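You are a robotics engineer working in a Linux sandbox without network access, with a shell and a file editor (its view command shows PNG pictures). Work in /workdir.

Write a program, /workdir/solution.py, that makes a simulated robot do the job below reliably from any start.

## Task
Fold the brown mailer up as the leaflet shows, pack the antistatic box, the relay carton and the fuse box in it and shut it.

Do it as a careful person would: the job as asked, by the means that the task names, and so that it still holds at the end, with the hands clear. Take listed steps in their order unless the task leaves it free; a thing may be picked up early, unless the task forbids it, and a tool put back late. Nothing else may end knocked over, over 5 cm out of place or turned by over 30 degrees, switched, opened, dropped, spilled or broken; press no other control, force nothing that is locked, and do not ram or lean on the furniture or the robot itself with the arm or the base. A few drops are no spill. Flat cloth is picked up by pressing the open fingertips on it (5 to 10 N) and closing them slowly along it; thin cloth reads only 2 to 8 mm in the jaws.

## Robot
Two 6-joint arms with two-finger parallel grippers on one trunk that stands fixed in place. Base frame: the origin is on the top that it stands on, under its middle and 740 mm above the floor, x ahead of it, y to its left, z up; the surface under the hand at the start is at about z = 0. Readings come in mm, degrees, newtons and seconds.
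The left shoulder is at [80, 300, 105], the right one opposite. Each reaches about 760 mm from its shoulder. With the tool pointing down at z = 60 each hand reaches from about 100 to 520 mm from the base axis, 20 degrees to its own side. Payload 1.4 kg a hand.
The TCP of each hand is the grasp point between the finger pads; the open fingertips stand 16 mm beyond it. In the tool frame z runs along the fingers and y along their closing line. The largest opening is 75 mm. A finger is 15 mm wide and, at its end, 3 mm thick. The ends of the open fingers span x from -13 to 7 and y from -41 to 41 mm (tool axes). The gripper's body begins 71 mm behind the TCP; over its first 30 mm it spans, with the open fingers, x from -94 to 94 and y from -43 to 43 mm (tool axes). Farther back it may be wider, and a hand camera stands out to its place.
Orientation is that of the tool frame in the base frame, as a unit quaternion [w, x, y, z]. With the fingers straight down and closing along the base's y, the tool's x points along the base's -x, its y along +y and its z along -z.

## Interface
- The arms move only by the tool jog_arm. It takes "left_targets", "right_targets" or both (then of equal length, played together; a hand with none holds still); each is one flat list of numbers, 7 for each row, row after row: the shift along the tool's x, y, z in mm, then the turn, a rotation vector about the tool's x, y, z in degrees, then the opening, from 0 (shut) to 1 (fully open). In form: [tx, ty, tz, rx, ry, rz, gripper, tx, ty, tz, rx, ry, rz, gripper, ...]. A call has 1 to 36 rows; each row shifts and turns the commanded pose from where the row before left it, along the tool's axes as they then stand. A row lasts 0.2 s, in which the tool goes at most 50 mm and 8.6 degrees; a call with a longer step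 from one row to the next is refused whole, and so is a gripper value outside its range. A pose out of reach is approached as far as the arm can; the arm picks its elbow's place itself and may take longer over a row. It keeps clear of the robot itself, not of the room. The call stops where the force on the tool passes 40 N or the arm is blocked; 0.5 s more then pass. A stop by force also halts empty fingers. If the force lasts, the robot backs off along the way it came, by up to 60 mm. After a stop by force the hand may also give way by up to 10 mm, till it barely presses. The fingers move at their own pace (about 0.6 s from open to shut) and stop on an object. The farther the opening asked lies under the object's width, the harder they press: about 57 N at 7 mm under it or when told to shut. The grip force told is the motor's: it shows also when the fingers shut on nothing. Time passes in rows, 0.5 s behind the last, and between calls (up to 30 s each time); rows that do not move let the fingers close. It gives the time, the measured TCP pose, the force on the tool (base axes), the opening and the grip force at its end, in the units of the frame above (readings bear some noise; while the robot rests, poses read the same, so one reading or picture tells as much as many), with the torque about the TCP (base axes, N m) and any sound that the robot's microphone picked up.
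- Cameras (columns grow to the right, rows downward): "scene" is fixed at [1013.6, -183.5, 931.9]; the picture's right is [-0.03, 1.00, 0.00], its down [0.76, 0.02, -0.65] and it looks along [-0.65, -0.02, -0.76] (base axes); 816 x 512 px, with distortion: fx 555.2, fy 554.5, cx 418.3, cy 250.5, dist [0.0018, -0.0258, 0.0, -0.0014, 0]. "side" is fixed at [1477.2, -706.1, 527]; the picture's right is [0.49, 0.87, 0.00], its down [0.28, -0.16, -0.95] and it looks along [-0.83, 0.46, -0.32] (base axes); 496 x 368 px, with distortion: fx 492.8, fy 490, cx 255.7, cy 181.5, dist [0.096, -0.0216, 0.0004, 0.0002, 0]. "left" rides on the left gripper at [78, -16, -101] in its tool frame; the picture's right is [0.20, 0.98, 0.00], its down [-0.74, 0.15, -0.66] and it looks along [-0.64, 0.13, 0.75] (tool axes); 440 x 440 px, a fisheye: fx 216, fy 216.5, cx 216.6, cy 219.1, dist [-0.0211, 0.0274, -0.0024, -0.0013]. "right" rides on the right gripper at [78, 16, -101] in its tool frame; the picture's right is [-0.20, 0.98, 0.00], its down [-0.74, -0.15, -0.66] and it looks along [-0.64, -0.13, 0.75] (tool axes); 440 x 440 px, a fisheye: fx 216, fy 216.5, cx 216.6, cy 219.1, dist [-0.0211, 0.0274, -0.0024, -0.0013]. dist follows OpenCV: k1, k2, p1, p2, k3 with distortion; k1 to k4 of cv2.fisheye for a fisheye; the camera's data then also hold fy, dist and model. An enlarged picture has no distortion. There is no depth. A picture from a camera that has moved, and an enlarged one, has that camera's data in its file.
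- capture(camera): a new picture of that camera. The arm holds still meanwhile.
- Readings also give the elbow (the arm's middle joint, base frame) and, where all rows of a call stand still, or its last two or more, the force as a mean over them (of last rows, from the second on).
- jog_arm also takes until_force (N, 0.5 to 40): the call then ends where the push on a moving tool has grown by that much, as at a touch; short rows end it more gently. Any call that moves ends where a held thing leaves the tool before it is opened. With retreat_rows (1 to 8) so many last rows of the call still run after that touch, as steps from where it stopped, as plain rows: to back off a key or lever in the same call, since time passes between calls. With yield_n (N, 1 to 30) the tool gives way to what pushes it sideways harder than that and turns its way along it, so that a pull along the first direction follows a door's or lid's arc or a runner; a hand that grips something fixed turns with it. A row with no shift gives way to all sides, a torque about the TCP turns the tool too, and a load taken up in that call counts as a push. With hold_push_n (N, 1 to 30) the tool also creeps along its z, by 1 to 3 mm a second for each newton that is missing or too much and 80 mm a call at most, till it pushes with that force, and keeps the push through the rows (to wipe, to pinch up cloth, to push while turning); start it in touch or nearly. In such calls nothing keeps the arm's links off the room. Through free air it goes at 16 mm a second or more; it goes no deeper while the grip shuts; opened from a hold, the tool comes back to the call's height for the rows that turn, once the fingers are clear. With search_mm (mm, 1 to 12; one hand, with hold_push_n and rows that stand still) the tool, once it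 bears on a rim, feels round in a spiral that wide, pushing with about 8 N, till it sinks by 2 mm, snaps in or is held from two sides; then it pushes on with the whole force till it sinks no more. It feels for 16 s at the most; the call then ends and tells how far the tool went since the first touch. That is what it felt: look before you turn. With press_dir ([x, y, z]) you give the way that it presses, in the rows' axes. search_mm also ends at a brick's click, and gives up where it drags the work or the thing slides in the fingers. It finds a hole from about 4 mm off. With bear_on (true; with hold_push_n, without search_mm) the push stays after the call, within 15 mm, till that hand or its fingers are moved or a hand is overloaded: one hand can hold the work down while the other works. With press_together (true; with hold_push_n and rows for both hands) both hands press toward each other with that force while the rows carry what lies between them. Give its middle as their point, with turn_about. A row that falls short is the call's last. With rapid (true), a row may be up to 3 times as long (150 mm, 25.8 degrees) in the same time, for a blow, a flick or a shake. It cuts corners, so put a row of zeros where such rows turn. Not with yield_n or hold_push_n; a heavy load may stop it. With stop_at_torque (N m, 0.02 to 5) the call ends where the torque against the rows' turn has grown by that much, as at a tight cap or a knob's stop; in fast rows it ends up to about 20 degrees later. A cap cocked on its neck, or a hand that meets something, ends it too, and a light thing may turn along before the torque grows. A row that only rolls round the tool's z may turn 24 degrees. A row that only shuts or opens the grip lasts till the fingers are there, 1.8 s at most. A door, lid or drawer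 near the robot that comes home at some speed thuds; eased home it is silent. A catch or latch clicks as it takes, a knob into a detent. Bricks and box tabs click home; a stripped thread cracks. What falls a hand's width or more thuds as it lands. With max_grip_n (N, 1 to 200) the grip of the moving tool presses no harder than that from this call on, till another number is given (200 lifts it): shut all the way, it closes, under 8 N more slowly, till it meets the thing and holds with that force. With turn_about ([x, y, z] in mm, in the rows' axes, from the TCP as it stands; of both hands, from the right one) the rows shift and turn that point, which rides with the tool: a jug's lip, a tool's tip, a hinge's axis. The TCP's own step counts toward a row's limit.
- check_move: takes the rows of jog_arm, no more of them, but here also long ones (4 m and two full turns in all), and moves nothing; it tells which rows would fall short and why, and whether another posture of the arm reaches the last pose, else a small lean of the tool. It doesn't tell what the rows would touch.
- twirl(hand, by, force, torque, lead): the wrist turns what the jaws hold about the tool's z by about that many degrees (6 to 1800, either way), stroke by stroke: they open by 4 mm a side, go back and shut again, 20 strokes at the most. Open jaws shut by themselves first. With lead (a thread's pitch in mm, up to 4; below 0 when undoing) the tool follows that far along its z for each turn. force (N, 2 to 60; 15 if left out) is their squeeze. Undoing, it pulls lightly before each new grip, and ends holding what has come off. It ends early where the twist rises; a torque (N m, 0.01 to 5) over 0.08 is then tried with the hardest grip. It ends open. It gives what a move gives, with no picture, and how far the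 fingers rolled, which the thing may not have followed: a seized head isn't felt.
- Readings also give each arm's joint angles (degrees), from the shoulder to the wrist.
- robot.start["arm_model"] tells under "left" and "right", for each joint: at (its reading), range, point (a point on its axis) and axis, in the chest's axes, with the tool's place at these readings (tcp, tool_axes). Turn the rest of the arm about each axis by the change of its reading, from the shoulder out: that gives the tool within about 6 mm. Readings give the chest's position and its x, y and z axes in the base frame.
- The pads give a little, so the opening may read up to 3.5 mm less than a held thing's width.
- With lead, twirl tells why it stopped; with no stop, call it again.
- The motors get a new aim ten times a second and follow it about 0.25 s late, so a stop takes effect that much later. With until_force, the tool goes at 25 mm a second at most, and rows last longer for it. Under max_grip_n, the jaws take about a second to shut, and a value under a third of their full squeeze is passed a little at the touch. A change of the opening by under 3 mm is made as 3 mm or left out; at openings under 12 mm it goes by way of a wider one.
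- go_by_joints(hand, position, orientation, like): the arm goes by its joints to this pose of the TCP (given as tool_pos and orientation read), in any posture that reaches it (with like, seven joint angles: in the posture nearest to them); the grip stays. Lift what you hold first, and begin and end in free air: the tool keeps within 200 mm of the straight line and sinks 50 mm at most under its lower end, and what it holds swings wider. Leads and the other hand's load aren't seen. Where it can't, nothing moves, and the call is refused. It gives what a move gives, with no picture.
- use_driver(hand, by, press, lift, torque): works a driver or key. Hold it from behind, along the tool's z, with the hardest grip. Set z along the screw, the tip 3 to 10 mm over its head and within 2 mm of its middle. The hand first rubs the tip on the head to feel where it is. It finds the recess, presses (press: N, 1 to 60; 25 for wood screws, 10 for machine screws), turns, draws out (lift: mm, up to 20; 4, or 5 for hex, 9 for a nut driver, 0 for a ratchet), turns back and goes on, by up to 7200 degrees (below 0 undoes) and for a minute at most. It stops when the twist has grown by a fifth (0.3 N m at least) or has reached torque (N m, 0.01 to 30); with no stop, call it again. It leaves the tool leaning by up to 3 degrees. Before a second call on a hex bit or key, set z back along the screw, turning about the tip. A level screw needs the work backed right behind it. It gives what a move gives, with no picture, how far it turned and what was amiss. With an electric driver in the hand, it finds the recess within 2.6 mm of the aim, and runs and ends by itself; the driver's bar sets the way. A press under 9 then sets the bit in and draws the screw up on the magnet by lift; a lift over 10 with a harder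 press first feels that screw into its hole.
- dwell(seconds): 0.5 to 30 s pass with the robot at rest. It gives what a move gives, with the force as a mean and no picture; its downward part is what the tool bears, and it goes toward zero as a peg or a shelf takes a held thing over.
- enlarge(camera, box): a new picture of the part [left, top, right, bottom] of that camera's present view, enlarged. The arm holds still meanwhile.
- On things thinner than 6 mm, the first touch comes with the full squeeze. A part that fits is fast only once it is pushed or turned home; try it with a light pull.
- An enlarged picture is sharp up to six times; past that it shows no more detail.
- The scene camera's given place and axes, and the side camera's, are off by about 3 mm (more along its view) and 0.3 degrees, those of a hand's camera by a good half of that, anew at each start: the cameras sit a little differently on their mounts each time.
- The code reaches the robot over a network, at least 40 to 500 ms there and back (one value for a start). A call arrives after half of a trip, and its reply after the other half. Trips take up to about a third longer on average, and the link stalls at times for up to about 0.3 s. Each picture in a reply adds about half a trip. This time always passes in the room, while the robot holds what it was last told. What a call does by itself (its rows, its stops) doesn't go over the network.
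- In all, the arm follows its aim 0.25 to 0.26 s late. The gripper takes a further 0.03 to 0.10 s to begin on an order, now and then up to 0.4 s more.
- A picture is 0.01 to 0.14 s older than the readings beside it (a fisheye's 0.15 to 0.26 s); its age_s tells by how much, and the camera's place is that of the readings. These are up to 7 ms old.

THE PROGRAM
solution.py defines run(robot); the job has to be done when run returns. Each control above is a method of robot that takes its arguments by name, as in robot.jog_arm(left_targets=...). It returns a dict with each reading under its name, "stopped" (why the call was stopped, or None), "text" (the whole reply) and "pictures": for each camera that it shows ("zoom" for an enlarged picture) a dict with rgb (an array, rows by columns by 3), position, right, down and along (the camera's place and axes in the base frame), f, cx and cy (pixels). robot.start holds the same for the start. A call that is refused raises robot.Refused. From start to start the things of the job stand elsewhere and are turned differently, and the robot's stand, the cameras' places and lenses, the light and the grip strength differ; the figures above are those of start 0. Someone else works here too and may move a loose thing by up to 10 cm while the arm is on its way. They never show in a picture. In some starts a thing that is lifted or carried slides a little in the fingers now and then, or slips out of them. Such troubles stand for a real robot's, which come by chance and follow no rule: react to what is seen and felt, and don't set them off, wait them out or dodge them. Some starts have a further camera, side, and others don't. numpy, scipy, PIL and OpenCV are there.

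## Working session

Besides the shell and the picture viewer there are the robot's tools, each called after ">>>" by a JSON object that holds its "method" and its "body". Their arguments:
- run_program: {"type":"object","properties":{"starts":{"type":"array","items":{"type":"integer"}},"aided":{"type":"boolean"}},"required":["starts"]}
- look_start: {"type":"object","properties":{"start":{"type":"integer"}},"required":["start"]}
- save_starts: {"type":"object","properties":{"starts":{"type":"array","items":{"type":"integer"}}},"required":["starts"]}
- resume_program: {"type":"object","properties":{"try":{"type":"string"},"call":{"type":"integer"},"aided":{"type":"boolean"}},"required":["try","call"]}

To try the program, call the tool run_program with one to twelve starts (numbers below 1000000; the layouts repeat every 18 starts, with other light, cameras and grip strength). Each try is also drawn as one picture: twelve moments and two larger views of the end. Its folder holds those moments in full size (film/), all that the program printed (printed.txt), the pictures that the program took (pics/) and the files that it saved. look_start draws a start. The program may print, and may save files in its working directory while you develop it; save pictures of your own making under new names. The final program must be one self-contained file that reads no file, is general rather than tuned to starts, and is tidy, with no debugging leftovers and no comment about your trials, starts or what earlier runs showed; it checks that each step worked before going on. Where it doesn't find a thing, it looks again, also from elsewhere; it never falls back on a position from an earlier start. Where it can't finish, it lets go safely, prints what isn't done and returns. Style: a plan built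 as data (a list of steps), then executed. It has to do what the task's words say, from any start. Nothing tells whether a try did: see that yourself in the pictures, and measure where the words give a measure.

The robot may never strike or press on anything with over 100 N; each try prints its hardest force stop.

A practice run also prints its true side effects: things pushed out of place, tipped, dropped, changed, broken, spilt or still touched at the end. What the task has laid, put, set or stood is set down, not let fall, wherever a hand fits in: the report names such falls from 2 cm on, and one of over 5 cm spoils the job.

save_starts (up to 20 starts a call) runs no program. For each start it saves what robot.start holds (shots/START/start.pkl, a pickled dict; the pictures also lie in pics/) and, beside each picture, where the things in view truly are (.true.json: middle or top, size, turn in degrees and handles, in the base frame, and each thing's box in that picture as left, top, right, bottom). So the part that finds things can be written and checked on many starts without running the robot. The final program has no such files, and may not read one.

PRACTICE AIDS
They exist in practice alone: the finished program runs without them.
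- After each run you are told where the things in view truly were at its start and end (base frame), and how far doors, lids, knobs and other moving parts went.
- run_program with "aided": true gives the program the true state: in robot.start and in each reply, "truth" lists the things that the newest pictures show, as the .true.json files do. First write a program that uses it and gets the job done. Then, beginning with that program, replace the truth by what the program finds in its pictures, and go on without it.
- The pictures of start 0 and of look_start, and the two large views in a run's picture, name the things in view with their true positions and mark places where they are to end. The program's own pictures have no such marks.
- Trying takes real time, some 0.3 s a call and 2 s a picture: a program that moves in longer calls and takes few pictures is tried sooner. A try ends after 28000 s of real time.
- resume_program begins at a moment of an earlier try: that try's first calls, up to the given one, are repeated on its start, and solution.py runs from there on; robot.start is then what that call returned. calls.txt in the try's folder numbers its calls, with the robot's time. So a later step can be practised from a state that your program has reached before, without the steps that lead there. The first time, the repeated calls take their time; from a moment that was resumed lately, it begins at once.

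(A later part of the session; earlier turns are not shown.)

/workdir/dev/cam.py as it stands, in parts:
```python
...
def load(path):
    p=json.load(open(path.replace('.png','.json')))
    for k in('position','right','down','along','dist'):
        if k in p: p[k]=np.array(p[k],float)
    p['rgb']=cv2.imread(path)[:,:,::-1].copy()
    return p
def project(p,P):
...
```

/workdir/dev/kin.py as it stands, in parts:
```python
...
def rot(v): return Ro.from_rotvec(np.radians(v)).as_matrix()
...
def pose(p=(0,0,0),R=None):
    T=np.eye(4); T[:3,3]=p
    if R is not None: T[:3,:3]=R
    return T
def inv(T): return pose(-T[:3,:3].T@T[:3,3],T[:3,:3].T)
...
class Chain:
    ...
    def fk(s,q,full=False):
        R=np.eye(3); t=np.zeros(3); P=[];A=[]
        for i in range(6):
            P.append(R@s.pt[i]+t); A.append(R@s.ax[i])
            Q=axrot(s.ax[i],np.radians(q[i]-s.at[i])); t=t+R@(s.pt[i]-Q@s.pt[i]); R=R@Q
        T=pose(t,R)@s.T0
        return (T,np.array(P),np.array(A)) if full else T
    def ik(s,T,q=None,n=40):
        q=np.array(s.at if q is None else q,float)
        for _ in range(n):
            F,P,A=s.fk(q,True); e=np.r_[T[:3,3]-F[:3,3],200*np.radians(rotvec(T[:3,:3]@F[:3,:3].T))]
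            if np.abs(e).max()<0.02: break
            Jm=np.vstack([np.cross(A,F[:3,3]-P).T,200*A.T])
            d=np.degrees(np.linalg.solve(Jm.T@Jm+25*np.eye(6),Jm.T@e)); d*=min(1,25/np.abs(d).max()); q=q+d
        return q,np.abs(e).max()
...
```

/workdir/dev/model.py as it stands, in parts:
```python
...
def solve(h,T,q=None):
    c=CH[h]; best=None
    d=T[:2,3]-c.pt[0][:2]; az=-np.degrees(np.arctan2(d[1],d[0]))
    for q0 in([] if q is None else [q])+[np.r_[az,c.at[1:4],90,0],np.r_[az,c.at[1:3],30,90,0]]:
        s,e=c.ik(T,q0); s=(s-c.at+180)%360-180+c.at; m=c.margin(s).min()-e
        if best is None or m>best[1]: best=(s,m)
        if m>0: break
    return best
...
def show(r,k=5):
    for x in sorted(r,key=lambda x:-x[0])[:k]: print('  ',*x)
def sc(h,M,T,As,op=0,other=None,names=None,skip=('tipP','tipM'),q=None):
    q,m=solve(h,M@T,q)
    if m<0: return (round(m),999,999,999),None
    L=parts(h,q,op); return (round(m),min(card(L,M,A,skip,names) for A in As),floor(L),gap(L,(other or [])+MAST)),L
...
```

>>> {"method": "run_program", "body": {"starts": [0,1,4]}}

```text
start 0: the program ran to its end; ended at 79 s after 64 calls; force stops 0; side effects: none; picture: runs/020_start0/film.png
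truly, at the start (base frame, mm): brown mailer middle [294.0, -70.0, 2.0], turned 100.0 degrees; antistatic box middle [561.0, -452.0, 9.0], turned -44.0 degrees; brown mailer inside top [290.0, -71.0, 3.0], turned 100.0 degrees; relay carton middle [516.0, -112.0, 9.0], turned 39.0 degrees; fuse box middle [452.0, -293.0, 9.0], turned -65.0 degrees; brown mailer left inner wall middle [331.0, -283.0, 2.0], turned to 0.0 degrees (shut 90.0, open 0.0); brown mailer left wall top middle [325.0, -247.0, 2.0], turned to 0.0 degrees (shut 90.0, open 0.0); brown mailer left front ear middle [415.0, -186.0, 2.0], turned to -0.0 degrees (shut 90.0, open 0.0); brown mailer left outer wall middle [318.0, -210.0, 2.0], turned to 0.0 degrees (shut 90.0, open 0.0); brown mailer left back ear middle [219.0, -220.0, 2.0], turned to 0.0 degrees (shut 90.0, open 0.0); brown mailer right inner wall middle [257.0, 144.0, 2.0], turned to 0.0 degrees (shut 90.0, open 0.0); brown mailer right front ear middle [368.0, 80.0, 2.0], turned to -0.0 degrees (shut 90.0, open 0.0); brown mailer right wall top middle [263.0, 107.0, 2.0], turned to 0.0 degrees (shut 90.0, open 0.0); brown mailer front wall middle [393.0, -53.0, 2.0], turned to 0.0 degrees (shut 90.0, open 0.0); brown mailer right outer wall middle [269.0, 71.0, 2.0], turned to 0.0 degrees (shut 90.0, open 0.0); brown mailer left lid wing middle [117.0, -225.0, 2.0], turned to 0.0 degrees (shut 90.0, open 0.0)
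truly, at the end (base frame, mm): brown mailer middle [294.0, -70.0, 2.0], turned 100.0 degrees; antistatic box middle [561.0, -452.0, 9.0], turned -44.0 degrees; brown mailer inside top [290.0, -71.0, 3.0], turned 100.0 degrees; relay carton middle [516.0, -112.0, 9.0], turned 39.0 degrees; fuse box middle [452.0, -293.0, 9.0], turned -65.0 degrees; brown mailer left outer wall middle [318.0, -210.0, 2.0], turned to 0.0 degrees (shut 90.0, open 0.0); brown mailer left front ear middle [415.0, -186.0, 2.0], turned to -0.0 degrees (shut 90.0, open 0.0); brown mailer left wall top middle [325.0, -247.0, 2.0], turned to 0.0 degrees (shut 90.0, open 0.0); brown mailer left inner wall middle [331.0, -283.0, 2.0], turned to 0.0 degrees (shut 90.0, open 0.0); brown mailer right inner wall middle [257.0, 144.0, 2.0], turned to 0.0 degrees (shut 90.0, open 0.0); brown mailer front wall middle [393.0, -53.0, 2.0], turned to 0.0 degrees (shut 90.0, open 0.0); brown mailer left back ear middle [219.0, -220.0, 2.0], turned to 0.0 degrees (shut 90.0, open 0.0); brown mailer right wall top middle [263.0, 107.0, 2.0], turned to 0.0 degrees (shut 90.0, open 0.0); brown mailer right front ear middle [368.0, 80.0, 2.0], turned to -0.0 degrees (shut 90.0, open 0.0); brown mailer back wall middle [195.0, -87.0, 2.0], turned to -0.0 degrees (shut 90.0, open 0.0); brown mailer right outer wall middle [269.0, 71.0, 2.0], turned to 0.0 degrees (shut 90.0, open 0.0)
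truly, parts that move: brown mailer left inner wall turns from 90 (shut) to 0 (open) degrees: 0 at the start, 0 to 0 on the way, 0 at the end; brown mailer left wall top turns from 90 (shut) to 0 (open) degrees: 0 at the start, 0 to 0 on the way, 0 at the end; brown mailer left front ear turns from 90 (shut) to 0 (open) degrees: -0 at the start, -0 to -0 on the way, -0 at the end; brown mailer left outer wall turns from 90 (shut) to 0 (open) degrees: 0 at the start, 0 to 0 on the way, 0 at the end; brown mailer left back ear turns from 90 (shut) to 0 (open) degrees: 0 at the start, 0 to 0 on the way, 0 at the end; brown mailer right inner wall turns from 90 (shut) to 0 (open) degrees: 0 at the start, 0 to 0 on the way, 0 at the end; brown mailer right front ear turns from 90 (shut) to 0 (open) degrees: -0 at the start, -0 to -0 on the way, -0 at the end; brown mailer right wall top turns from 90 (shut) to 0 (open) degrees: 0 at the start, 0 to 0 on the way, 0 at the end

start 1: the program ran to its end; ended at 83 s after 64 calls; force stops 0; side effects: none; picture: runs/020_start1/film.png
truly, at the start (base frame, mm): brown mailer middle [274.0, 231.0, 2.0], turned 112.0 degrees; antistatic box middle [121.0, -80.0, 9.0], turned -18.0 degrees; brown mailer inside top [270.0, 230.0, 3.0], turned 112.0 degrees; relay carton middle [329.0, -202.0, 9.0], turned 40.0 degrees; fuse box middle [414.0, -94.0, 9.0], turned 42.0 degrees; brown mailer front wall middle [367.0, 269.0, 2.0], turned to 0.0 degrees (shut 90.0, open 0.0); brown mailer right front ear middle [315.0, 393.0, 2.0], turned to -0.0 degrees (shut 90.0, open 0.0); brown mailer left front ear middle [416.0, 143.0, 2.0], turned to -0.0 degrees (shut 90.0, open 0.0); brown mailer right outer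 wall middle [221.0, 363.0, 2.0], turned to 0.0 degrees (shut 90.0, open 0.0); brown mailer left outer wall middle [327.0, 99.0, 2.0], turned to 0.0 degrees (shut 90.0, open 0.0); brown mailer right wall top middle [207.0, 398.0, 2.0], turned to 0.0 degrees (shut 90.0, open 0.0); brown mailer left wall top middle [341.0, 64.0, 2.0], turned to 0.0 degrees (shut 90.0, open 0.0); brown mailer back wall middle [180.0, 194.0, 2.0], turned to -0.0 degrees (shut 90.0, open 0.0); brown mailer right inner wall middle [193.0, 432.0, 2.0], turned to 0.0 degrees (shut 90.0, open 0.0); brown mailer right back ear middle [131.0, 319.0, 2.0], turned to 0.0 degrees (shut 90.0, open 0.0); brown mailer left inner wall middle [355.0, 30.0, 2.0], turned to 0.0 degrees (shut 90.0, open 0.0)
truly, at the end (base frame, mm): brown mailer middle [274.0, 231.0, 2.0], turned 112.0 degrees; antistatic box middle [121.0, -80.0, 9.0], turned -18.0 degrees; brown mailer inside top [270.0, 230.0, 3.0], turned 112.0 degrees; relay carton middle [329.0, -202.0, 9.0], turned 40.0 degrees; fuse box middle [414.0, -94.0, 9.0], turned 42.0 degrees; brown mailer front wall middle [367.0, 269.0, 2.0], turned to 0.0 degrees (shut 90.0, open 0.0); brown mailer right front ear middle [315.0, 393.0, 2.0], turned to -0.0 degrees (shut 90.0, open 0.0); brown mailer right outer wall middle [221.0, 363.0, 2.0], turned to 0.0 degrees (shut 90.0, open 0.0); brown mailer left front ear middle [416.0, 143.0, 2.0], turned to -0.0 degrees (shut 90.0, open 0.0); brown mailer right wall top middle [207.0, 398.0, 2.0], turned to 0.0 degrees (shut 90.0, open 0.0); brown mailer back wall middle [180.0, 194.0, 2.0], turned to -0.0 degrees (shut 90.0, open 0.0); brown mailer left outer wall middle [327.0, 99.0, 2.0], turned to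 0.0 degrees (shut 90.0, open 0.0); brown mailer right inner wall middle [193.0, 432.0, 2.0], turned to 0.0 degrees (shut 90.0, open 0.0); brown mailer right back ear middle [131.0, 319.0, 2.0], turned to 0.0 degrees (shut 90.0, open 0.0); brown mailer left wall top middle [341.0, 64.0, 2.0], turned to 0.0 degrees (shut 90.0, open 0.0); brown mailer left inner wall middle [355.0, 30.0, 2.0], turned to 0.0 degrees (shut 90.0, open 0.0)
truly, parts that move: brown mailer front wall turns from 90 (shut) to 0 (open) degrees: 0 at the start, 0 to 0 on the way, 0 at the end; brown mailer right front ear turns from 90 (shut) to 0 (open) degrees: -0 at the start, -0 to -0 on the way, -0 at the end; brown mailer left front ear turns from 90 (shut) to 0 (open) degrees: -0 at the start, -0 to -0 on the way, -0 at the end; brown mailer right outer wall turns from 90 (shut) to 0 (open) degrees: 0 at the start, 0 to 0 on the way, 0 at the end; brown mailer left outer wall turns from 90 (shut) to 0 (open) degrees: 0 at the start, 0 to 0 on the way, 0 at the end; brown mailer right wall top turns from 90 (shut) to 0 (open) degrees: 0 at the start, 0 to 0 on the way, 0 at the end; brown mailer left wall top turns from 90 (shut) to 0 (open) degrees: 0 at the start, 0 to 0 on the way, 0 at the end; brown mailer back wall turns from 90 (shut) to 0 (open) degrees: -0 at the start, -0 to -0 on the way, -0 at the end

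start 4: the program ran to its end; ended at 82 s after 64 calls; force stops 0; side effects: none; picture: runs/020_start4/film.png
truly, at the start (base frame, mm): brown mailer middle [147.0, 81.0, 2.0], turned 132.0 degrees; antistatic box middle [575.0, -264.0, 9.0], turned 94.0 degrees; brown mailer inside top [144.0, 79.0, 3.0], turned 132.0 degrees; relay carton middle [347.0, -322.0, 9.0], turned 53.0 degrees; fuse box middle [495.0, -134.0, 9.0], turned -19.0 degrees; brown mailer front wall middle [222.0, 148.0, 2.0], turned to 0.0 degrees (shut 90.0, open 0.0); brown mailer left inner wall middle [291.0, -81.0, 2.0], turned to 0.0 degrees (shut 90.0, open 0.0); brown mailer left front ear middle [311.0, 46.0, 2.0], turned to -0.0 degrees (shut 90.0, open 0.0); brown mailer right front ear middle [131.0, 248.0, 2.0], turned to -0.0 degrees (shut 90.0, open 0.0); brown mailer left wall top middle [266.0, -53.0, 2.0], turned to 0.0 degrees (shut 90.0, open 0.0); brown mailer left outer wall middle [241.0, -25.0, 2.0], turned to 0.0 degrees (shut 90.0, open 0.0); brown mailer left back ear middle [162.0, -85.0, 2.0], turned to 0.0 degrees (shut 90.0, open 0.0); brown mailer left lid wing middle [78.0, -143.0, 2.0], turned to 0.0 degrees (shut 90.0, open 0.0); brown mailer right outer wall middle [52.0, 188.0, 2.0], turned to 0.0 degrees (shut 90.0, open 0.0); brown mailer right wall top middle [27.0, 216.0, 2.0], turned to 0.0 degrees (shut 90.0, open 0.0); brown mailer right inner wall middle [3.0, 244.0, 2.0], turned to 0.0 degrees (shut 90.0, open 0.0)
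truly, at the end (base frame, mm): brown mailer middle [147.0, 81.0, 2.0], turned 132.0 degrees; antistatic box middle [575.0, -264.0, 9.0], turned 94.0 degrees; brown mailer inside top [144.0, 79.0, 3.0], turned 132.0 degrees; relay carton middle [347.0, -322.0, 9.0], turned 53.0 degrees; fuse box middle [495.0, -134.0, 9.0], turned -19.0 degrees; brown mailer left inner wall middle [291.0, -81.0, 2.0], turned to 0.0 degrees (shut 90.0, open 0.0); brown mailer front wall middle [222.0, 148.0, 2.0], turned to 0.0 degrees (shut 90.0, open 0.0); brown mailer left wall top middle [266.0, -53.0, 2.0], turned to 0.0 degrees (shut 90.0, open 0.0); brown mailer right front ear middle [131.0, 248.0, 2.0], turned to -0.0 degrees (shut 90.0, open 0.0); brown mailer left outer wall middle [241.0, -25.0, 2.0], turned to 0.0 degrees (shut 90.0, open 0.0); brown mailer left back ear middle [162.0, -85.0, 2.0], turned to 0.0 degrees (shut 90.0, open 0.0); brown mailer left front ear middle [311.0, 46.0, 2.0], turned to -0.0 degrees (shut 90.0, open 0.0); brown mailer left lid wing middle [78.0, -143.0, 2.0], turned to 0.0 degrees (shut 90.0, open 0.0); brown mailer right outer wall middle [52.0, 188.0, 2.0], turned to 0.0 degrees (shut 90.0, open 0.0); brown mailer right wall top middle [27.0, 216.0, 2.0], turned to 0.0 degrees (shut 90.0, open 0.0); brown mailer right inner wall middle [3.0, 244.0, 2.0], turned to 0.0 degrees (shut 90.0, open 0.0)
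truly, parts that move: brown mailer front wall turns from 90 (shut) to 0 (open) degrees: 0 at the start, 0 to 0 on the way, 0 at the end; brown mailer left inner wall turns from 90 (shut) to 0 (open) degrees: 0 at the start, 0 to 0 on the way, 0 at the end; brown mailer left front ear turns from 90 (shut) to 0 (open) degrees: -0 at the start, -0 to -0 on the way, -0 at the end; brown mailer right front ear turns from 90 (shut) to 0 (open) degrees: -0 at the start, -0 to -0 on the way, -0 at the end; brown mailer left wall top turns from 90 (shut) to 0 (open) degrees: 0 at the start, 0 to 0 on the way, 0 at the end; brown mailer left outer wall turns from 90 (shut) to 0 (open) degrees: 0 at the start, 0 to 0 on the way, 0 at the end; brown mailer left back ear turns from 90 (shut) to 0 (open) degrees: 0 at the start, 0 to 0 on the way, 0 at the end; brown mailer left lid wing turns from 90 (shut) to 0 (open) degrees: 0 at the start, 0 to 0 on the way, 0 at the end
```

```bash
cd /workdir; cat > dev/id1.py <<'E'
import sys,pickle; sys.path.insert(0,'/workdir/dev')
from kin import *
from scipy.optimize import least_squares
np.set_printoptions(suppress=True,precision=2,linewidth=200)
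for s in(0,1,4):
    D,m=pickle.load(open(f'/workdir/runs/020_start{s}/id.pkl','rb'))
    for h in('left','right'):
        c=Chain(m[h]); A0=D[0][h][0]
        Q=np.array([d[h][2] for d in D]); fe=np.array([c.fk(d[h][2])[:3,3]-d[h][1][:3,3] for d in D])
        def qc(x):
            C0=A0@pose(x[:3],rot(x[3:6])); return np.array([c.ik(C0@inv(A0)@d[h][0],d[h][2])[0] for d in D])
        def grav(q):
            T,P,A=c.fk(q,True); o=np.zeros((6,3))
            for k,(pt,upto) in enumerate(((P[2],2),(P[3],3),(T[:3,3]-T[:3,2]*100,6))):
                for j in range(upto): o[j,k]=np.cross(A[j],pt-P[j])@[0,0,-1]/300
            return o
        G=np.array([grav(q) for q in Q])
        dq=np.diff(Q,axis=0,prepend=Q[:1])
        def fit(x):
            E=Q-qc(x); r=[];co=[]
            for j in range(6):
                ok=abs(dq[:,j])>0.25; X=np.c_[np.sign(dq[:,j]),G[:,j,2],G[:,j,0]][ok]; b=np.linalg.lstsq(X,E[ok,j],rcond=None)[0]; r.append(E[ok,j]-X@b); co.append(b)
            return r,np.array(co)
        x=least_squares(lambda x:np.concatenate(fit(x)[0]),np.zeros(6),diff_step=None,x_scale=1,max_nfev=4,jac=lambda x:np.array([(np.concatenate(fit(x+np.eye(6)[i]*.5)[0])-np.concatenate(fit(x)[0]))/.5 for i in range(6)]).T).x
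        r,co=fit(x); print(s,h,'cmd0',(A0@pose(x[:3],rot(x[3:6])))[:3,3],x[3:],'fkerr',abs(fe).max().round(2)); print('   h',co[:,0],'g',co[:,1],'g2',co[1,2].round(2),'rms',np.array([a.std() for a in r]))
        if s==0 and h=='left':
            E=Q-qc(x)
            for i in range(14): print(D[i]['k'],dq[i],E[i])
E
python3 dev/id1.py
```

```text
0 left cmd0 [397.68 295.26 112.19] [ 0.04 -0.1  -0.01] fkerr 0.52
   h [-0.18 -0.21 -0.28 -0.27 -0.28 -0.17] g [ 0.   -0.14  0.05  0.15 -0.62  0.94] g2 0.12 rms [0.15 0.19 0.2  0.21 0.18 0.21]
start [0. 0. 0. 0. 0. 0.] [-0.08  0.05 -0.13  0.15  0.11 -0.09]
still [0.1 0.  0.  0.  0.  0. ] [ 0.02  0.05 -0.13  0.15  0.11 -0.09]
big [ -4.5 -40.1  51.5 -30.5  -7.9   7.9] [-0.21  0.59 -0.62  0.41  0.09 -0.74]
20 [-5.7 -0.6 -3.1  3.5 -3.1 -5.2] [ 0.08  0.06  0.21 -0.08  0.5   0.24]
10 [-0.2 -4.   1.5  0.6  1.6 -2.1] [ 0.19  0.   -0.05 -0.12 -0.16  0.02]
5 [-1.7  0.4 -1.   2.1 -1.  -2.4] [-0.08 -0.1   0.19 -0.24 -0.06 -0.16]
3 [ 0.3 -0.2 -0.5  0.5 -0.2  0.5] [ 0.07  0.11  0.1  -0.1  -0.03 -0.24]
still [-0.2  0.   0.   0.   0.  -0.1] [-0.13  0.11  0.1  -0.1  -0.03 -0.34]
big [ 31.7  -5.1  -3.9  11.4   8.2 -10.1] [-0.07  0.05  0.1   0.02 -0.3   0.12]
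20 [ 0.1  6.5 -6.   2.5  4.1  1.4] [-0.31 -0.44  0.57 -0.57 -0.35 -0.31]
10 [-3.   2.2 -2.4  1.4 -2.2 -3.4] [ 0.05 -0.66  0.68 -0.49  0.3   0.18]
5 [-0.6 -0.5 -0.5  1.2 -0.3 -0.9] [ 0.21  0.06  0.23 -0.24  0.54  0.08]
3 [-0.4  0.3 -0.9  1.   0.1 -0.5] [ 0.08  0.02 -0.04 -0.04  0.01  0.15]
big [ 35.4 -30.   38.7 -36.3  24.3  37.1] [-0.51  0.06 -0.32  0.48 -0.81 -0.55]
0 right cmd0 [ 398.47 -296.63  118.36] [ 0.    0.12 -0.02] fkerr 0.55
   h [-0.12 -0.12 -0.22 -0.19 -0.17 -0.21] g [ 0.   -0.48  0.09  0.16  0.74 -0.19] g2 0.12 rms [0.17 0.17 0.17 0.18 0.22 0.2 ]
1 left cmd0 [397.45 295.89 127.44] [ 0.06 -0.04 -0.09] fkerr 0.64
   h [-0.14 -0.2  -0.32 -0.22 -0.23 -0.12] g [ 0.   -0.17  0.21 -0.16  0.34  2.13] g2 0.12 rms [0.2  0.19 0.23 0.29 0.23 0.21]
1 right cmd0 [ 397.26 -296.63  125.65] [-0.07 -0.07 -0.09] fkerr 0.52
   h [-0.11 -0.11 -0.24 -0.27 -0.19 -0.19] g [ 0.   -0.18  0.09 -0.14  1.1  -2.14] g2 -0.09 rms [0.2  0.16 0.17 0.21 0.22 0.22]
4 left cmd0 [397.86 296.03 112.36] [ 0.09 -0.21  0.07] fkerr 0.55
   h [-0.16 -0.19 -0.27 -0.25 -0.26 -0.16] g [ 0.    0.01  0.12 -0.21 -0.18 -0.75] g2 0.15 rms [0.26 0.27 0.24 0.2  0.24 0.26]
4 right cmd0 [ 398.4  -296.59  116.6 ] [-0.01  0.19 -0.06] fkerr 0.55
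   h [-0.18 -0.08 -0.14 -0.24 -0.17 -0.23] g [ 0.   -0.34 -0.17  1.22  0.16 -1.07] g2 -0.21 rms [0.25 0.22 0.23 0.21 0.21 0.28]
```

```bash
cd /workdir; cat > dev/core.py <<'E'
import numpy as np, cv2
from scipy.spatial.transform import Rotation
from scipy.optimize import least_squares

HANDS = ("left", "right")
UP = np.array([0.0, 0.0, 1.0])
TIP = np.array([1.5, 0.0, 16.0])             # end of the shut fingers, tool axes
JOINTS = [0, 1, 3, 4, 5, 6]                  # the readings that belong to real joints
STIFFNESS = np.array([80, 80, 80, 10, 10, 10.0])       # N m / rad
STICTION = np.array([0.16, 0.17, 0.25, 0.24, 0.22, 0.18])   # degrees that a joint trails


def sin(a): return np.sin(np.radians(a))
def cos(a): return np.cos(np.radians(a))
def unit(v): return np.asarray(v, float) / np.linalg.norm(v)
def wrap(a): return (a + 180) % 360 - 180
def rot(v): return cv2.Rodrigues(np.radians(np.asarray(v, float)))[0]
def rotvec(R): return np.degrees(Rotation.from_matrix(R).as_rotvec())
def apply(T, P): return np.asarray(P, float) @ T[:3, :3].T + T[:3, 3]
def inv(T): return pose(-T[:3, :3].T @ T[:3, 3], T[:3, :3].T)
def place(x, y, yaw): return pose((x, y, 0), rot([0, 0, yaw]))
def heading(T): return np.degrees(np.arctan2(T[1, 0], T[0, 0]))


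def pose(p=(0, 0, 0), R=None):
    T = np.eye(4)
    T[:3, 3] = p
    if R is not None:
        T[:3, :3] = R
    return T


def blend(A, B, s):
    turn = rotvec(A[:3, :3].T @ B[:3, :3])
    return pose(A[:3, 3] + s * (B[:3, 3] - A[:3, 3]), A[:3, :3] @ rot(s * turn))


def axes(z, x):
    z = unit(z)
    x = unit(np.asarray(x, float) - np.dot(x, z) * z)
    return np.c_[x, np.cross(z, x), z]


def lean(toward, tilt, camera):
    """Tool axes: fingers down, camera at azimuth `camera`, then the wrist tilted to azimuth `toward`."""
    return rot(np.array([-sin(toward), cos(toward), 0]) * tilt) @ axes(-UP, (cos(camera), sin(camera), 0))


def at(p, R, tip=TIP):
    """The tool pose with axes R that puts the tool's point `tip` at p."""
    return pose(np.asarray(p, float) - R @ tip, R)


class Failed(Exception):
    """A step did not work."""


class Way:
    """A point of a path: true tool pose, opening (mm), and a force to be put on the point `tip`."""

    def __init__(self, T=None, grip=None, force=None, tip=TIP, straight=True):
        self.T, self.grip, self.force, self.tip, self.straight = T, grip, force, tip, straight


class Arm:
    def __init__(self, name, model, reading):
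        self.name = name
        self.zero = np.array(model["at"])[JOINTS]
        self.limits = np.array(model["range"], float)[JOINTS]
        self.points = np.array(model["point"])[JOINTS] + [0, 0, 105]
        self.axes = np.array([unit(a) for a in np.array(model["axis"])[JOINTS]])
        u, _, v = np.linalg.svd(np.array(model["tool_axes"]).T)
        self.tool = pose(np.array(model["tcp"]) + [0, 0, 105], u @ v)
        self.offset = np.zeros(6)            # true joint angles less the readings
        self.trim = np.zeros(6)
        self.read(reading)
        self.grip = min(75.0, self.opening)
        self.restart()

    def read(self, r):
        w, x, y, z = r[self.name + "_orientation"]
        self.measured = pose(r[self.name + "_tool_pos"], Rotation.from_quat([x, y, z, w]).as_matrix())
        self.q = np.array(r[self.name + "_joint angles"])[JOINTS]
        self.opening = r[self.name + "_opening"]
        self.force = np.array(r[self.name + "_wrist_force"])

    def restart(self):
        """The robot has dropped its aim and goes on from where it stands."""
        self.command = self.measured
        self.goal, self.bend, self.drag = self.q + self.offset, np.zeros(6), np.zeros(6)
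        self.trim = np.zeros(6)

    def chain(self, q):
        R, t, points, turn_axes = np.eye(3), np.zeros(3), [], []
        for p, a, angle in zip(self.points, self.axes, q - self.zero):
            points.append(R @ p + t)
            turn_axes.append(R @ a)
            Q = rot(a * angle)
            t, R = t + R @ (p - Q @ p), R @ Q
        return pose(t, R) @ self.tool, np.array(points), np.array(turn_axes)

    def fk(self, q):
        return self.chain(q)[0]

    def ik(self, T, q=None, tip=TIP, margin=2.0):
        """True joint angles for pose T; at a joint's end the tip's place goes before the tool's turn."""
        low, high = self.limits[:, 0] + self.offset + margin, self.limits[:, 1] + self.offset - margin
        q = np.clip(self.goal if q is None else q, low, high)
        for _ in range(60):
            F, P, A = self.chain(q)
            x = apply(F, tip)
            error = np.r_[apply(T, tip) - x, 40 * np.radians(rotvec(T[:3, :3] @ F[:3, :3].T))]
            J = np.vstack([np.cross(A, x - P).T, 40 * A.T])
            for _ in range(2):
                step = np.degrees(np.linalg.solve(J.T @ J + 4 * np.eye(6), J.T @ error))
                held = ((q <= low) & (step < 0)) | ((q >= high) & (step > 0))
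                if not held.any():
                    break
                J[:, held] = 0
            q = np.clip(q + step * min(1, 20 / (np.abs(step).max() + 1e-9)), low, high)
            if np.abs(step).max() < 0.005:
                break
        return q

    def true(self):
        return self.fk(self.q + self.offset) @ inv(self.fk(self.q)) @ self.measured

    def tip(self, tip=TIP):
        return apply(self.true(), tip)

    def yielding(self, q, force, tip):
        """How far the soft joints give when the point `tip` presses with `force`."""
        if force is None:
            return np.zeros(6)
        T, P, A = self.chain(q)
        return np.degrees(np.cross(A, apply(T, tip) - P) @ np.asarray(force, float) / 1000 / STIFFNESS)

    def knots(self, way):
        """Joint angles along the way from the present goal to the next."""
        if way.T is None:
            return np.array([self.goal, self.goal])
        path, A = [self.goal], self.fk(self.goal)
        length = max(np.linalg.norm(way.T[:3, 3] - A[:3, 3]) / 25, np.linalg.norm(rotvec(A[:3, :3].T @ way.T[:3, :3])) / 12)
        count = int(length) + 1 if way.straight else 1
        shift = pose(way.tip)
        for i in range(1, count + 1):
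            path.append(self.ik(blend(A @ shift, way.T @ shift, i / count) @ inv(shift), path[-1], way.tip))
        return np.array(path)


class Rig:
    """Moves the two arms through true poses."""

    def __init__(self, robot, model):
        self.robot, self.reading = robot, robot.start
        self.arm = {h: Arm(h, model[h], robot.start) for h in HANDS}

    def take(self, reading):
        self.reading = reading
        for arm in self.arm.values():
            arm.read(reading)

    def move(self, speed=150, turn=40, still=0, squeeze=None, **paths):
        paths = {h: [w if isinstance(w, Way) else Way(w) for w in (p if isinstance(p, list) else [p])] for h, p in paths.items()}
        rows = {h: [] for h in paths}
        for i in range(max(map(len, paths.values()))):
            legs, count = {}, 1
            for h, path in paths.items():
                arm, way = self.arm[h], path[i] if i < len(path) else Way()
                knots = arm.knots(way)
                bend = arm.bend if way.T is None and way.force is None else arm.yielding(knots[-1], way.force, way.tip)
                legs[h] = knots, bend
                arm.grip = arm.grip if way.grip is None else way.grip
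                marks = [arm.fk(self.along(arm, knots, bend, s)) for s in np.linspace(0, 1, 7)]
                for A, B in zip(marks, marks[1:]):
                    step = inv(A) @ B
                    count = max(count, 30 * np.linalg.norm(step[:3, 3]) / speed, 30 * np.linalg.norm(rotvec(step[:3, :3])) / turn)
            count = int(np.ceil(count))
            for h, (knots, bend) in legs.items():
                arm, before = self.arm[h], knots[0]
                for s in np.arange(1, count + 1) / count:
                    q = self.along(arm, knots, bend, s, bent=False)
                    arm.drag = np.clip(arm.drag + 0.5 * (q - before), -STICTION, STICTION)
                    rows[h].append(self.row(arm, self.along(arm, knots, bend, s) + arm.drag + arm.trim - arm.offset))
                    before = q
                arm.goal, arm.bend = knots[-1], bend
        for h in rows:
            rows[h] += [[0.0] * 6 + [self.arm[h].grip / 75]] * still
        options = {} if squeeze is None else {"max_grip_n": squeeze}
        for a in range(0, max(map(len, rows.values())), 36):
            self.take(self.robot.jog_arm(**{h + "_targets": [float(x) for r in rows[h][a:a + 36] for x in r] for h in rows}, **options))
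            if self.reading["stopped"] or "out of reach" in self.reading["text"]:
                for h in rows:
                    if self.reading["stopped"] or h + " hand out of reach" in self.reading["text"]:
                        self.arm[h].restart()
                return False
        return True

    @staticmethod
    def along(arm, knots, bend, s, bent=True):
        q = np.array([np.interp(s, np.linspace(0, 1, len(knots)), column) for column in knots.T])
        return q + arm.bend + s * (bend - arm.bend) if bent else q

    @staticmethod
    def row(arm, q):
        aim = arm.fk(np.clip(q, arm.limits[:, 0] + 0.5, arm.limits[:, 1] - 0.5))
        step, arm.command = inv(arm.command) @ aim, aim
        return [*step[:3, 3], *rotvec(step[:3, :3]), arm.grip / 75]

    def settle(self, *hands, within=1.2):
        """In free air: trim the aim until the hands stand where they should."""
        for _ in range(3):
            off = [h for h in hands if np.linalg.norm(self.arm[h].tip() - apply(self.arm[h].fk(self.arm[h].goal), TIP)) > within]
            if not off:
                return
            for h in off:
                arm = self.arm[h]
                arm.trim = np.clip(arm.trim + 0.8 * (arm.goal - arm.offset - arm.q), -1, 1)
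            self.move(still=1, **{h: Way() for h in off})
E
cat > dev/lab.py <<'E'
import sys,pickle,glob
from core import *
import core
from model import frame
from cam import project
np.set_printoptions(suppress=True,precision=1,linewidth=200)
OFFS={0:{'left':[-0.09,0.47,0.25,-0.51,-1.14,-3.9],'right':[1.12,-0.18,0.73,-1.59,2.7,2.93]}}
def things(r):
    t=r.get('truth') or []
    return t['things'] if isinstance(t,dict) else t
def ab(n): return ''.join(w[0] for w in n.split()[2:]).upper()
class Lab(Rig):
    def __init__(s,robot,start=0):
        sys.stdout=open('out.txt','w',buffering=1)
        S=pickle.load(open(f'/workdir/shots/{start}/start.pkl','rb')); s.cams=S['pictures']
        if 't' not in robot.start: robot.start=robot.dwell(seconds=0.5)
        Rig.__init__(s,robot,S['arm_model']); s.M=np.eye(4); s.states={}; s.log=[]; s.A={}
        for h in HANDS: s.arm[h].offset=np.array(OFFS[start][h]); s.arm[h].restart()
        r=robot.start
        if r['t']>1:
            St={}
            for f in sorted(glob.glob('/workdir/runs/*/state2.pkl')): St.update(pickle.load(open(f,'rb')))
            d=lambda k:abs(k[0]-r['t'])*10+np.linalg.norm(np.r_[r['left_tool_pos'],r['right_tool_pos']]-k[1])
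            k=min(list(St)[::-1],key=d,default=None)
            if k and d(k)<6:
                arms,s.M=St[k]
                for h in HANDS: s.arm[h].__dict__.update(arms[h])
            else: print('no saved state')
        s.see(r)
    def see(s,r):
        for x in things(r):
            if 'now' in x: s.A[ab(x['name'])]=x['now']
            if x['name']=='brown mailer': s.box=(*x['centre'],x['yaw'],x['tilt'])
    def refresh(s): s.M=place(s.box[0],s.box[1],s.box[3])
    def move(s,**kw):
        for h in HANDS:
            p=kw.get(h)
            if p is not None:
                w=p[-1] if isinstance(p,list) else p; T=w.T if isinstance(w,Way) else w
                if T is not None: kw.setdefault('_chk',{})[h]=T
        chk=kw.pop('_chk',{}); ok=Rig.move(s,**kw); r=s.reading; s.see(r)
        for h,T in chk.items():
            D=inv(T)@s.arm[h].fk(s.arm[h].goal); e=np.linalg.norm(rotvec(D[:3,:3]))
            if e>4 and ok and T[2,3]<70: print(f'  ({h} limit: {e:.0f} deg off)')
        extra=[l for l in r['text'].split('\n') if not l.startswith(('t:','left_','right_','chest','truth','stops so far')) and 'joints allow' not in l]
        if extra: print('  NOTE',r['t'],' / '.join(extra)[:200])
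        s.states[(r['t'],tuple(r['left_tool_pos'])+tuple(r['right_tool_pos']))]=({h:{k:getattr(s.arm[h],k) for k in('command','goal','bend','drag','trim','grip')} for h in HANDS},s.M)
        pickle.dump(s.states,open('state2.pkl','wb')); return ok
    def at(s,p,R,tip=TIP): return s.M@at(p,R,tip)
    def W(s,v): return s.M[:3,:3]@np.array(v,float)
    def tell(s,tag,*hs,show=''):
        o=f"{tag} t={s.reading['t']:.0f}"; Mi=inv(s.M); f=lambda v:','.join(f'{x:.0f}' for x in v)
        for h in hs:
            a=s.arm[h]; p=apply(Mi,a.tip()); o+=f" | {h[0]} ({f(p)}) e({f(p-apply(Mi@a.fk(a.goal),TIP))}) F({f(Mi[:3,:3]@a.force)})"+(f" o{a.opening:.0f}" if a.opening>1.5 else '')
        now={ab(x['name']):x['now'] for x in things(s.reading) if 'now' in x}
        b=s.box; d=apply(Mi,b[:3]); o+=' | '+' '.join(f"{k}={now[k]:.0f}" for k in show.split() if k in now)+f" box({f(d)}) {b[3]-heading(s.M):.0f}"+(f" tilt {b[4]}" if b[4] else '')
        print(o)
    def zoom(s,cam,P=(0,0,40),rad=200):
        c=s.cams[cam]; P=apply(s.M,P); u=project(c,P); k=rad/np.linalg.norm(P-c['position'])*c['f']; hh,ww=c['rgb'].shape[:2]
        r=s.robot.enlarge(camera=cam,box=[int(b) for b in(max(0,u[0]-k*ww/hh),max(0,u[1]-k),min(ww,u[0]+k*ww/hh),min(hh,u[1]+k))]); s.see(r); return r
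    def look(s,tag='',P=(0,0,50),rad=180,cams=('side','scene')):
        A={}
        for c in cams: A.update({ab(x['name']):x['now'] for x in things(s.zoom(c,P,rad)) if 'now' in x})
        print(' LOOK',tag,' '.join(f'{k}={v:.0f}' for k,v in sorted(A.items()) if abs(v)>1.5),s.box); return A
    def home(s,*hs):
        s.move(**{h:Way(s.at([230*k,-20,150],lean(90-90*k,35,90-90*k)),straight=False) for h,k in(('left',1),('right',-1)) if not hs or h in hs})
    def hold(s,h,p,R,N=20):
        s.move(**{h:[Way(s.at([*p,95],R),0,straight=False),s.at([*p,14],R)]},still=1); s.settle(h,within=2); T=s.at([*p,3],R)
        s.move(**{h:[T,Way(T,force=-N*UP)]},speed=60,still=1); s.tell('hold',h)
    def letgo(s,h,up=95):
        T=s.arm[h].true(); s.move(**{h:[T,pose(UP*up)@T]},speed=100)
E
cat > dev/o.sh <<'E'
cd /workdir; R=$(ls runs | tail -1 | cut -d_ -f1); for d in runs/${R}_*; do echo "== $d"; cut -c1-220 $d/out.txt; tail -4 $d/printed.txt | cut -c1-300; done
E
grep -n "" runs/019_start0/calls.txt | awk '$2>183 && $2<196'
cat > /tmp/t.py <<'E'
import sys; sys.path.insert(0,'/workdir/dev')
from model import *
M=place(284,-35,92); A={'back':82,'lid':-14,'bear+':-37,'bear-':-37,'inner+':13,'inner-':13,'front':12}
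r=[]
for X in(-60,-30,30,70):
 for az in(195,210,225,240,255):
  for t in(25,35,45):
    for xa in(185,195,205):
        s,L=sc('right',M,at([X,-131,2],lean(az,t,xa)),[A],names=['front','fear-','inner-','lid'])
        R=lean(az,t,xa); n=R[:,1]*np.sign(R[1,1]); 
        if s[0]>2 and s[2][0]>8: r.append((round(np.degrees(np.arctan2(-R[1,2]*-1,-R[2,2]))),X,az,t,xa,s,n))
show(r,8)
E
python3 /tmp/t.py
```

```text
137:137 183.8 s jog_arm
138:138 186.4 s jog_arm
139:139 188.4 s jog_arm
140:140 188.5 s enlarge
141:141 188.6 s enlarge
142:142 191.1 s jog_arm
143:143 191.8 s jog_arm
144:144 194.2 s jog_arm
   27 -60 210 45 185 (9, (1, 'finger/front'), (18, 'cam'), (194, 'foot/mast')) [-0.2  0.9  0.3]
   27 -60 210 45 195 (10, (1, 'finger/front'), (13, 'cam'), (194, 'foot/mast')) [-0.3  0.9  0.2]
   27 -60 210 45 205 (11, (1, 'finger/front'), (11, 'cam'), (194, 'foot/mast')) [-0.4  0.9  0.1]
   27 -30 210 45 185 (11, (1, 'finger/front'), (18, 'cam'), (194, 'foot/mast')) [-0.2  0.9  0.3]
   27 -30 210 45 195 (12, (1, 'finger/front'), (13, 'cam'), (194, 'foot/mast')) [-0.3  0.9  0.2]
   27 -30 210 45 205 (14, (1, 'finger/front'), (11, 'cam'), (194, 'foot/mast')) [-0.4  0.9  0.1]
   27 30 210 45 185 (14, (3, 'finger/front'), (18, 'cam'), (194, 'foot/mast')) [-0.2  0.9  0.3]
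   27 30 210 45 195 (16, (3, 'finger/front'), (13, 'cam'), (194, 'foot/mast')) [-0.3  0.9  0.2]
```

```bash
cd /workdir; cat > dev/steps.py <<'E'
from lab import *
def front(g,h='right',X=-50,N=22,log=True):
    def R(th): s=np.clip((th-30)/60,0,1); return lean(210-30*s,45-10*s,185-5*s)
    def P(th):
        if th<=90: return np.array([X,-66.6-67.5*cos(th)-4.5+9*cos(th),max(2,1.5+67.5*sin(th)-16)])
        return np.array([X,-66.6-53*cos(th)-4.5*sin(th),1.5+53*sin(th)-3*cos(th)])
    def Wy(th): return Way(g.at(P(th),R(th)),force=g.W([0,cos(th),-sin(th)])*4*np.clip((65-th)/30,0,1))
    p=P(12)-[0,20,0]
    g.move(**{h:[Way(g.at(p+[0,0,80],R(0)),0,straight=False),g.at(p+[0,0,1],R(0))]},still=1); g.settle(h); g.tell('by',h,show='FW')
    for th in(12,22,32,45,60,75,90,120,150):
        g.move(**{h:Wy(th)},speed=50); g.tell(f'front {th}',h,show='FW LFE')
    T=g.at(P(158),R(158)); g.move(**{h:Way(T,force=N*g.W([0,sin(160),cos(160)]))},speed=50,still=12); g.tell('press',h,show='FW LFE RFE'); g.look()
    g.move(**{h:[g.at(P(th),R(th)) for th in(150,120,90)]+[g.at(P(90)+[0,-15,50],R(90))]},speed=80); g.look()
E
cat > solution.py <<'E'
import sys; sys.path.insert(0,'/workdir/dev')
from steps import *
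def run(robot):
    g=Lab(robot); g.M=place(286,-35,92)
    g.hold('left',(85,30),lean(-30,25,0))
    front(g)
E
```

```text
(no output)
```

>>> {"method": "resume_program", "body": {"try": "019_start0", "call": 139, "aided": true}}

```text
start 0: the program ran to its end; ended at 222 s after 23 calls; force stops 0; side effects: spares mailer is still touched; picture: runs/021_start0/film.png
truly, at the start (base frame, mm): brown mailer middle [294.0, -70.0, 2.0], turned 100.0 degrees; antistatic box middle [561.0, -452.0, 9.0], turned -44.0 degrees; brown mailer inside top [290.0, -71.0, 3.0], turned 100.0 degrees; relay carton middle [516.0, -112.0, 9.0], turned 39.0 degrees; fuse box middle [452.0, -293.0, 9.0], turned -65.0 degrees; brown mailer left inner wall middle [331.0, -283.0, 2.0], turned to 0.0 degrees (shut 90.0, open 0.0); brown mailer left wall top middle [325.0, -247.0, 2.0], turned to 0.0 degrees (shut 90.0, open 0.0); brown mailer left front ear middle [415.0, -186.0, 2.0], turned to -0.0 degrees (shut 90.0, open 0.0); brown mailer left outer wall middle [318.0, -210.0, 2.0], turned to 0.0 degrees (shut 90.0, open 0.0); brown mailer left back ear middle [219.0, -220.0, 2.0], turned to 0.0 degrees (shut 90.0, open 0.0); brown mailer right inner wall middle [257.0, 144.0, 2.0], turned to 0.0 degrees (shut 90.0, open 0.0); brown mailer right front ear middle [368.0, 80.0, 2.0], turned to -0.0 degrees (shut 90.0, open 0.0); brown mailer right wall top middle [263.0, 107.0, 2.0], turned to 0.0 degrees (shut 90.0, open 0.0); brown mailer front wall middle [393.0, -53.0, 2.0], turned to 0.0 degrees (shut 90.0, open 0.0); brown mailer right outer wall middle [269.0, 71.0, 2.0], turned to 0.0 degrees (shut 90.0, open 0.0); brown mailer left lid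 wing middle [117.0, -225.0, 2.0], turned to 0.0 degrees (shut 90.0, open 0.0)
truly, at the end (base frame, mm): brown mailer middle [277.0, -38.0, 2.0], turned 87.0 degrees; antistatic box middle [561.0, -452.0, 9.0], turned -44.0 degrees; brown mailer inside top [273.0, -37.0, 3.0], turned 87.0 degrees; relay carton middle [574.0, -108.0, 9.0], turned 40.0 degrees; fuse box middle [503.0, -290.0, 9.0], turned -81.0 degrees; brown mailer right outer wall middle [283.0, 105.0, 2.0], turned to 0.1 degrees (shut 90.0, open 0.0); brown mailer right back ear middle [194.0, 95.0, 31.0], turned to -37.5 degrees (shut 90.0, open 0.0); brown mailer right wall top middle [285.0, 142.0, 2.0], turned to -0.7 degrees (shut 90.0, open 0.0); brown mailer back wall middle [206.0, -34.0, 35.0], turned to 82.3 degrees (shut 90.0, open 0.0); brown mailer front wall middle [376.0, -42.0, 9.0], turned to 12.1 degrees (shut 90.0, open 0.0); brown mailer right inner wall middle [286.0, 178.0, 9.0], turned to 13.1 degrees (shut 90.0, open 0.0); brown mailer right front ear middle [381.0, 93.0, 9.0], turned to 0.3 degrees (shut 90.0, open 0.0); brown mailer right lid wing middle [184.0, 89.0, 131.0], turned to 5.4 degrees (shut 90.0, open 0.0); brown mailer left front ear middle [369.0, -177.0, 9.0], turned to 0.8 degrees (shut 90.0, open 0.0); brown mailer lid middle [177.0, -33.0, 129.0], turned to -14.1 degrees (shut 90.0, open 0.0); brown mailer left outer wall middle [271.0, -180.0, 2.0], turned to 0.1 degrees (shut 90.0, open 0.0)
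truly, parts that move: brown mailer left inner wall turns from 90 (shut) to 0 (open) degrees: 0 at the start, 0 to 38.5 on the way, 13.4 at the end; brown mailer left wall top turns from 90 (shut) to 0 (open) degrees: 0 at the start, -1.1 to 3.6 on the way, -0.7 at the end; brown mailer left front ear turns from 90 (shut) to 0 (open) degrees: -0 at the start, -0 to 1.3 on the way, 0.8 at the end; brown mailer left outer wall turns from 90 (shut) to 0 (open) degrees: 0 at the start, -0.1 to 0.2 on the way, 0.1 at the end; brown mailer left back ear turns from 90 (shut) to 0 (open) degrees: 0 at the start, -38.1 to 0 on the way, -36.9 at the end; brown mailer right inner wall turns from 90 (shut) to 0 (open) degrees: 0 at the start, -0.1 to 38 on the way, 13.1 at the end; brown mailer right front ear turns from 90 (shut) to 0 (open) degrees: -0 at the start, -0 to 0.4 on the way, 0.3 at the end; brown mailer right wall top turns from 90 (shut) to 0 (open) degrees: 0 at the start, -1 to 4.6 on the way, -0.7 at the end
```

```bash
cd /workdir; sh dev/o.sh
```

```text
== runs/021_start0
no saved state
hold t=195 | l (87,28,1) e(2,-2,-2) F(-1,1,19) |  box(0,0,2) 0
by t=202 | r (-49,-148,2) e(1,-0,-1) F(-0,-3,2) | FW=9 box(0,0,2) 0
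front 12 t=203 | r (-51,-133,1) e(-1,-5,-1) F(-1,1,0) | FW=8 LFE=1 box(0,0,2) 0
front 22 t=204 | r (-55,-130,2) e(-5,-4,-8) F(-2,-2,1) | FW=9 LFE=1 box(-1,3,2) -1
front 32 t=205 | r (-57,-126,9) e(-7,-5,-12) F(-2,-8,0) | FW=14 LFE=1 box(-1,4,2) -2
front 45 t=206 | r (-61,-120,18) e(-11,-8,-16) F(-1,-3,-2) | FW=22 LFE=1 box(-2,7,2) -4
front 60 t=207 | r (-55,-101,36) e(-5,-1,-8) F(0,-4,-0) | FW=12 LFE=1 box(-3,9,2) -4
front 75 t=208 | r (-52,-86,47) e(-2,0,-3) F(1,-3,-1) | FW=12 LFE=1 box(-3,9,2) -4
front 90 t=209 | r (-52,-71,51) e(-2,0,-2) F(-1,-1,-2) | FW=12 LFE=1 box(-3,9,2) -4
front 120 t=210 | r (-52,-43,46) e(-2,1,-2) F(-1,-2,0) | FW=12 LFE=1 box(-3,9,2) -4
front 150 t=211 | r (-51,-23,29) e(-1,0,-1) F(-1,-2,-1) | FW=12 LFE=1 box(-3,9,2) -4
press t=217 | r (-77,25,1) e(-27,45,-24) F(-0,-6,14) | FW=12 LFE=1 RFE=0 box(-3,9,2) -5
 LOOK  BW=82 FW=12 LBE=-37 RBE=-38 RIW=13 (277.0, -38.0, 2.0, 87.0, 0)
 LOOK  BW=82 FW=12 L=-14 RBE=-38 RIW=13 RLW=5 (277.0, -38.0, 2.0, 87.0, 0)
```

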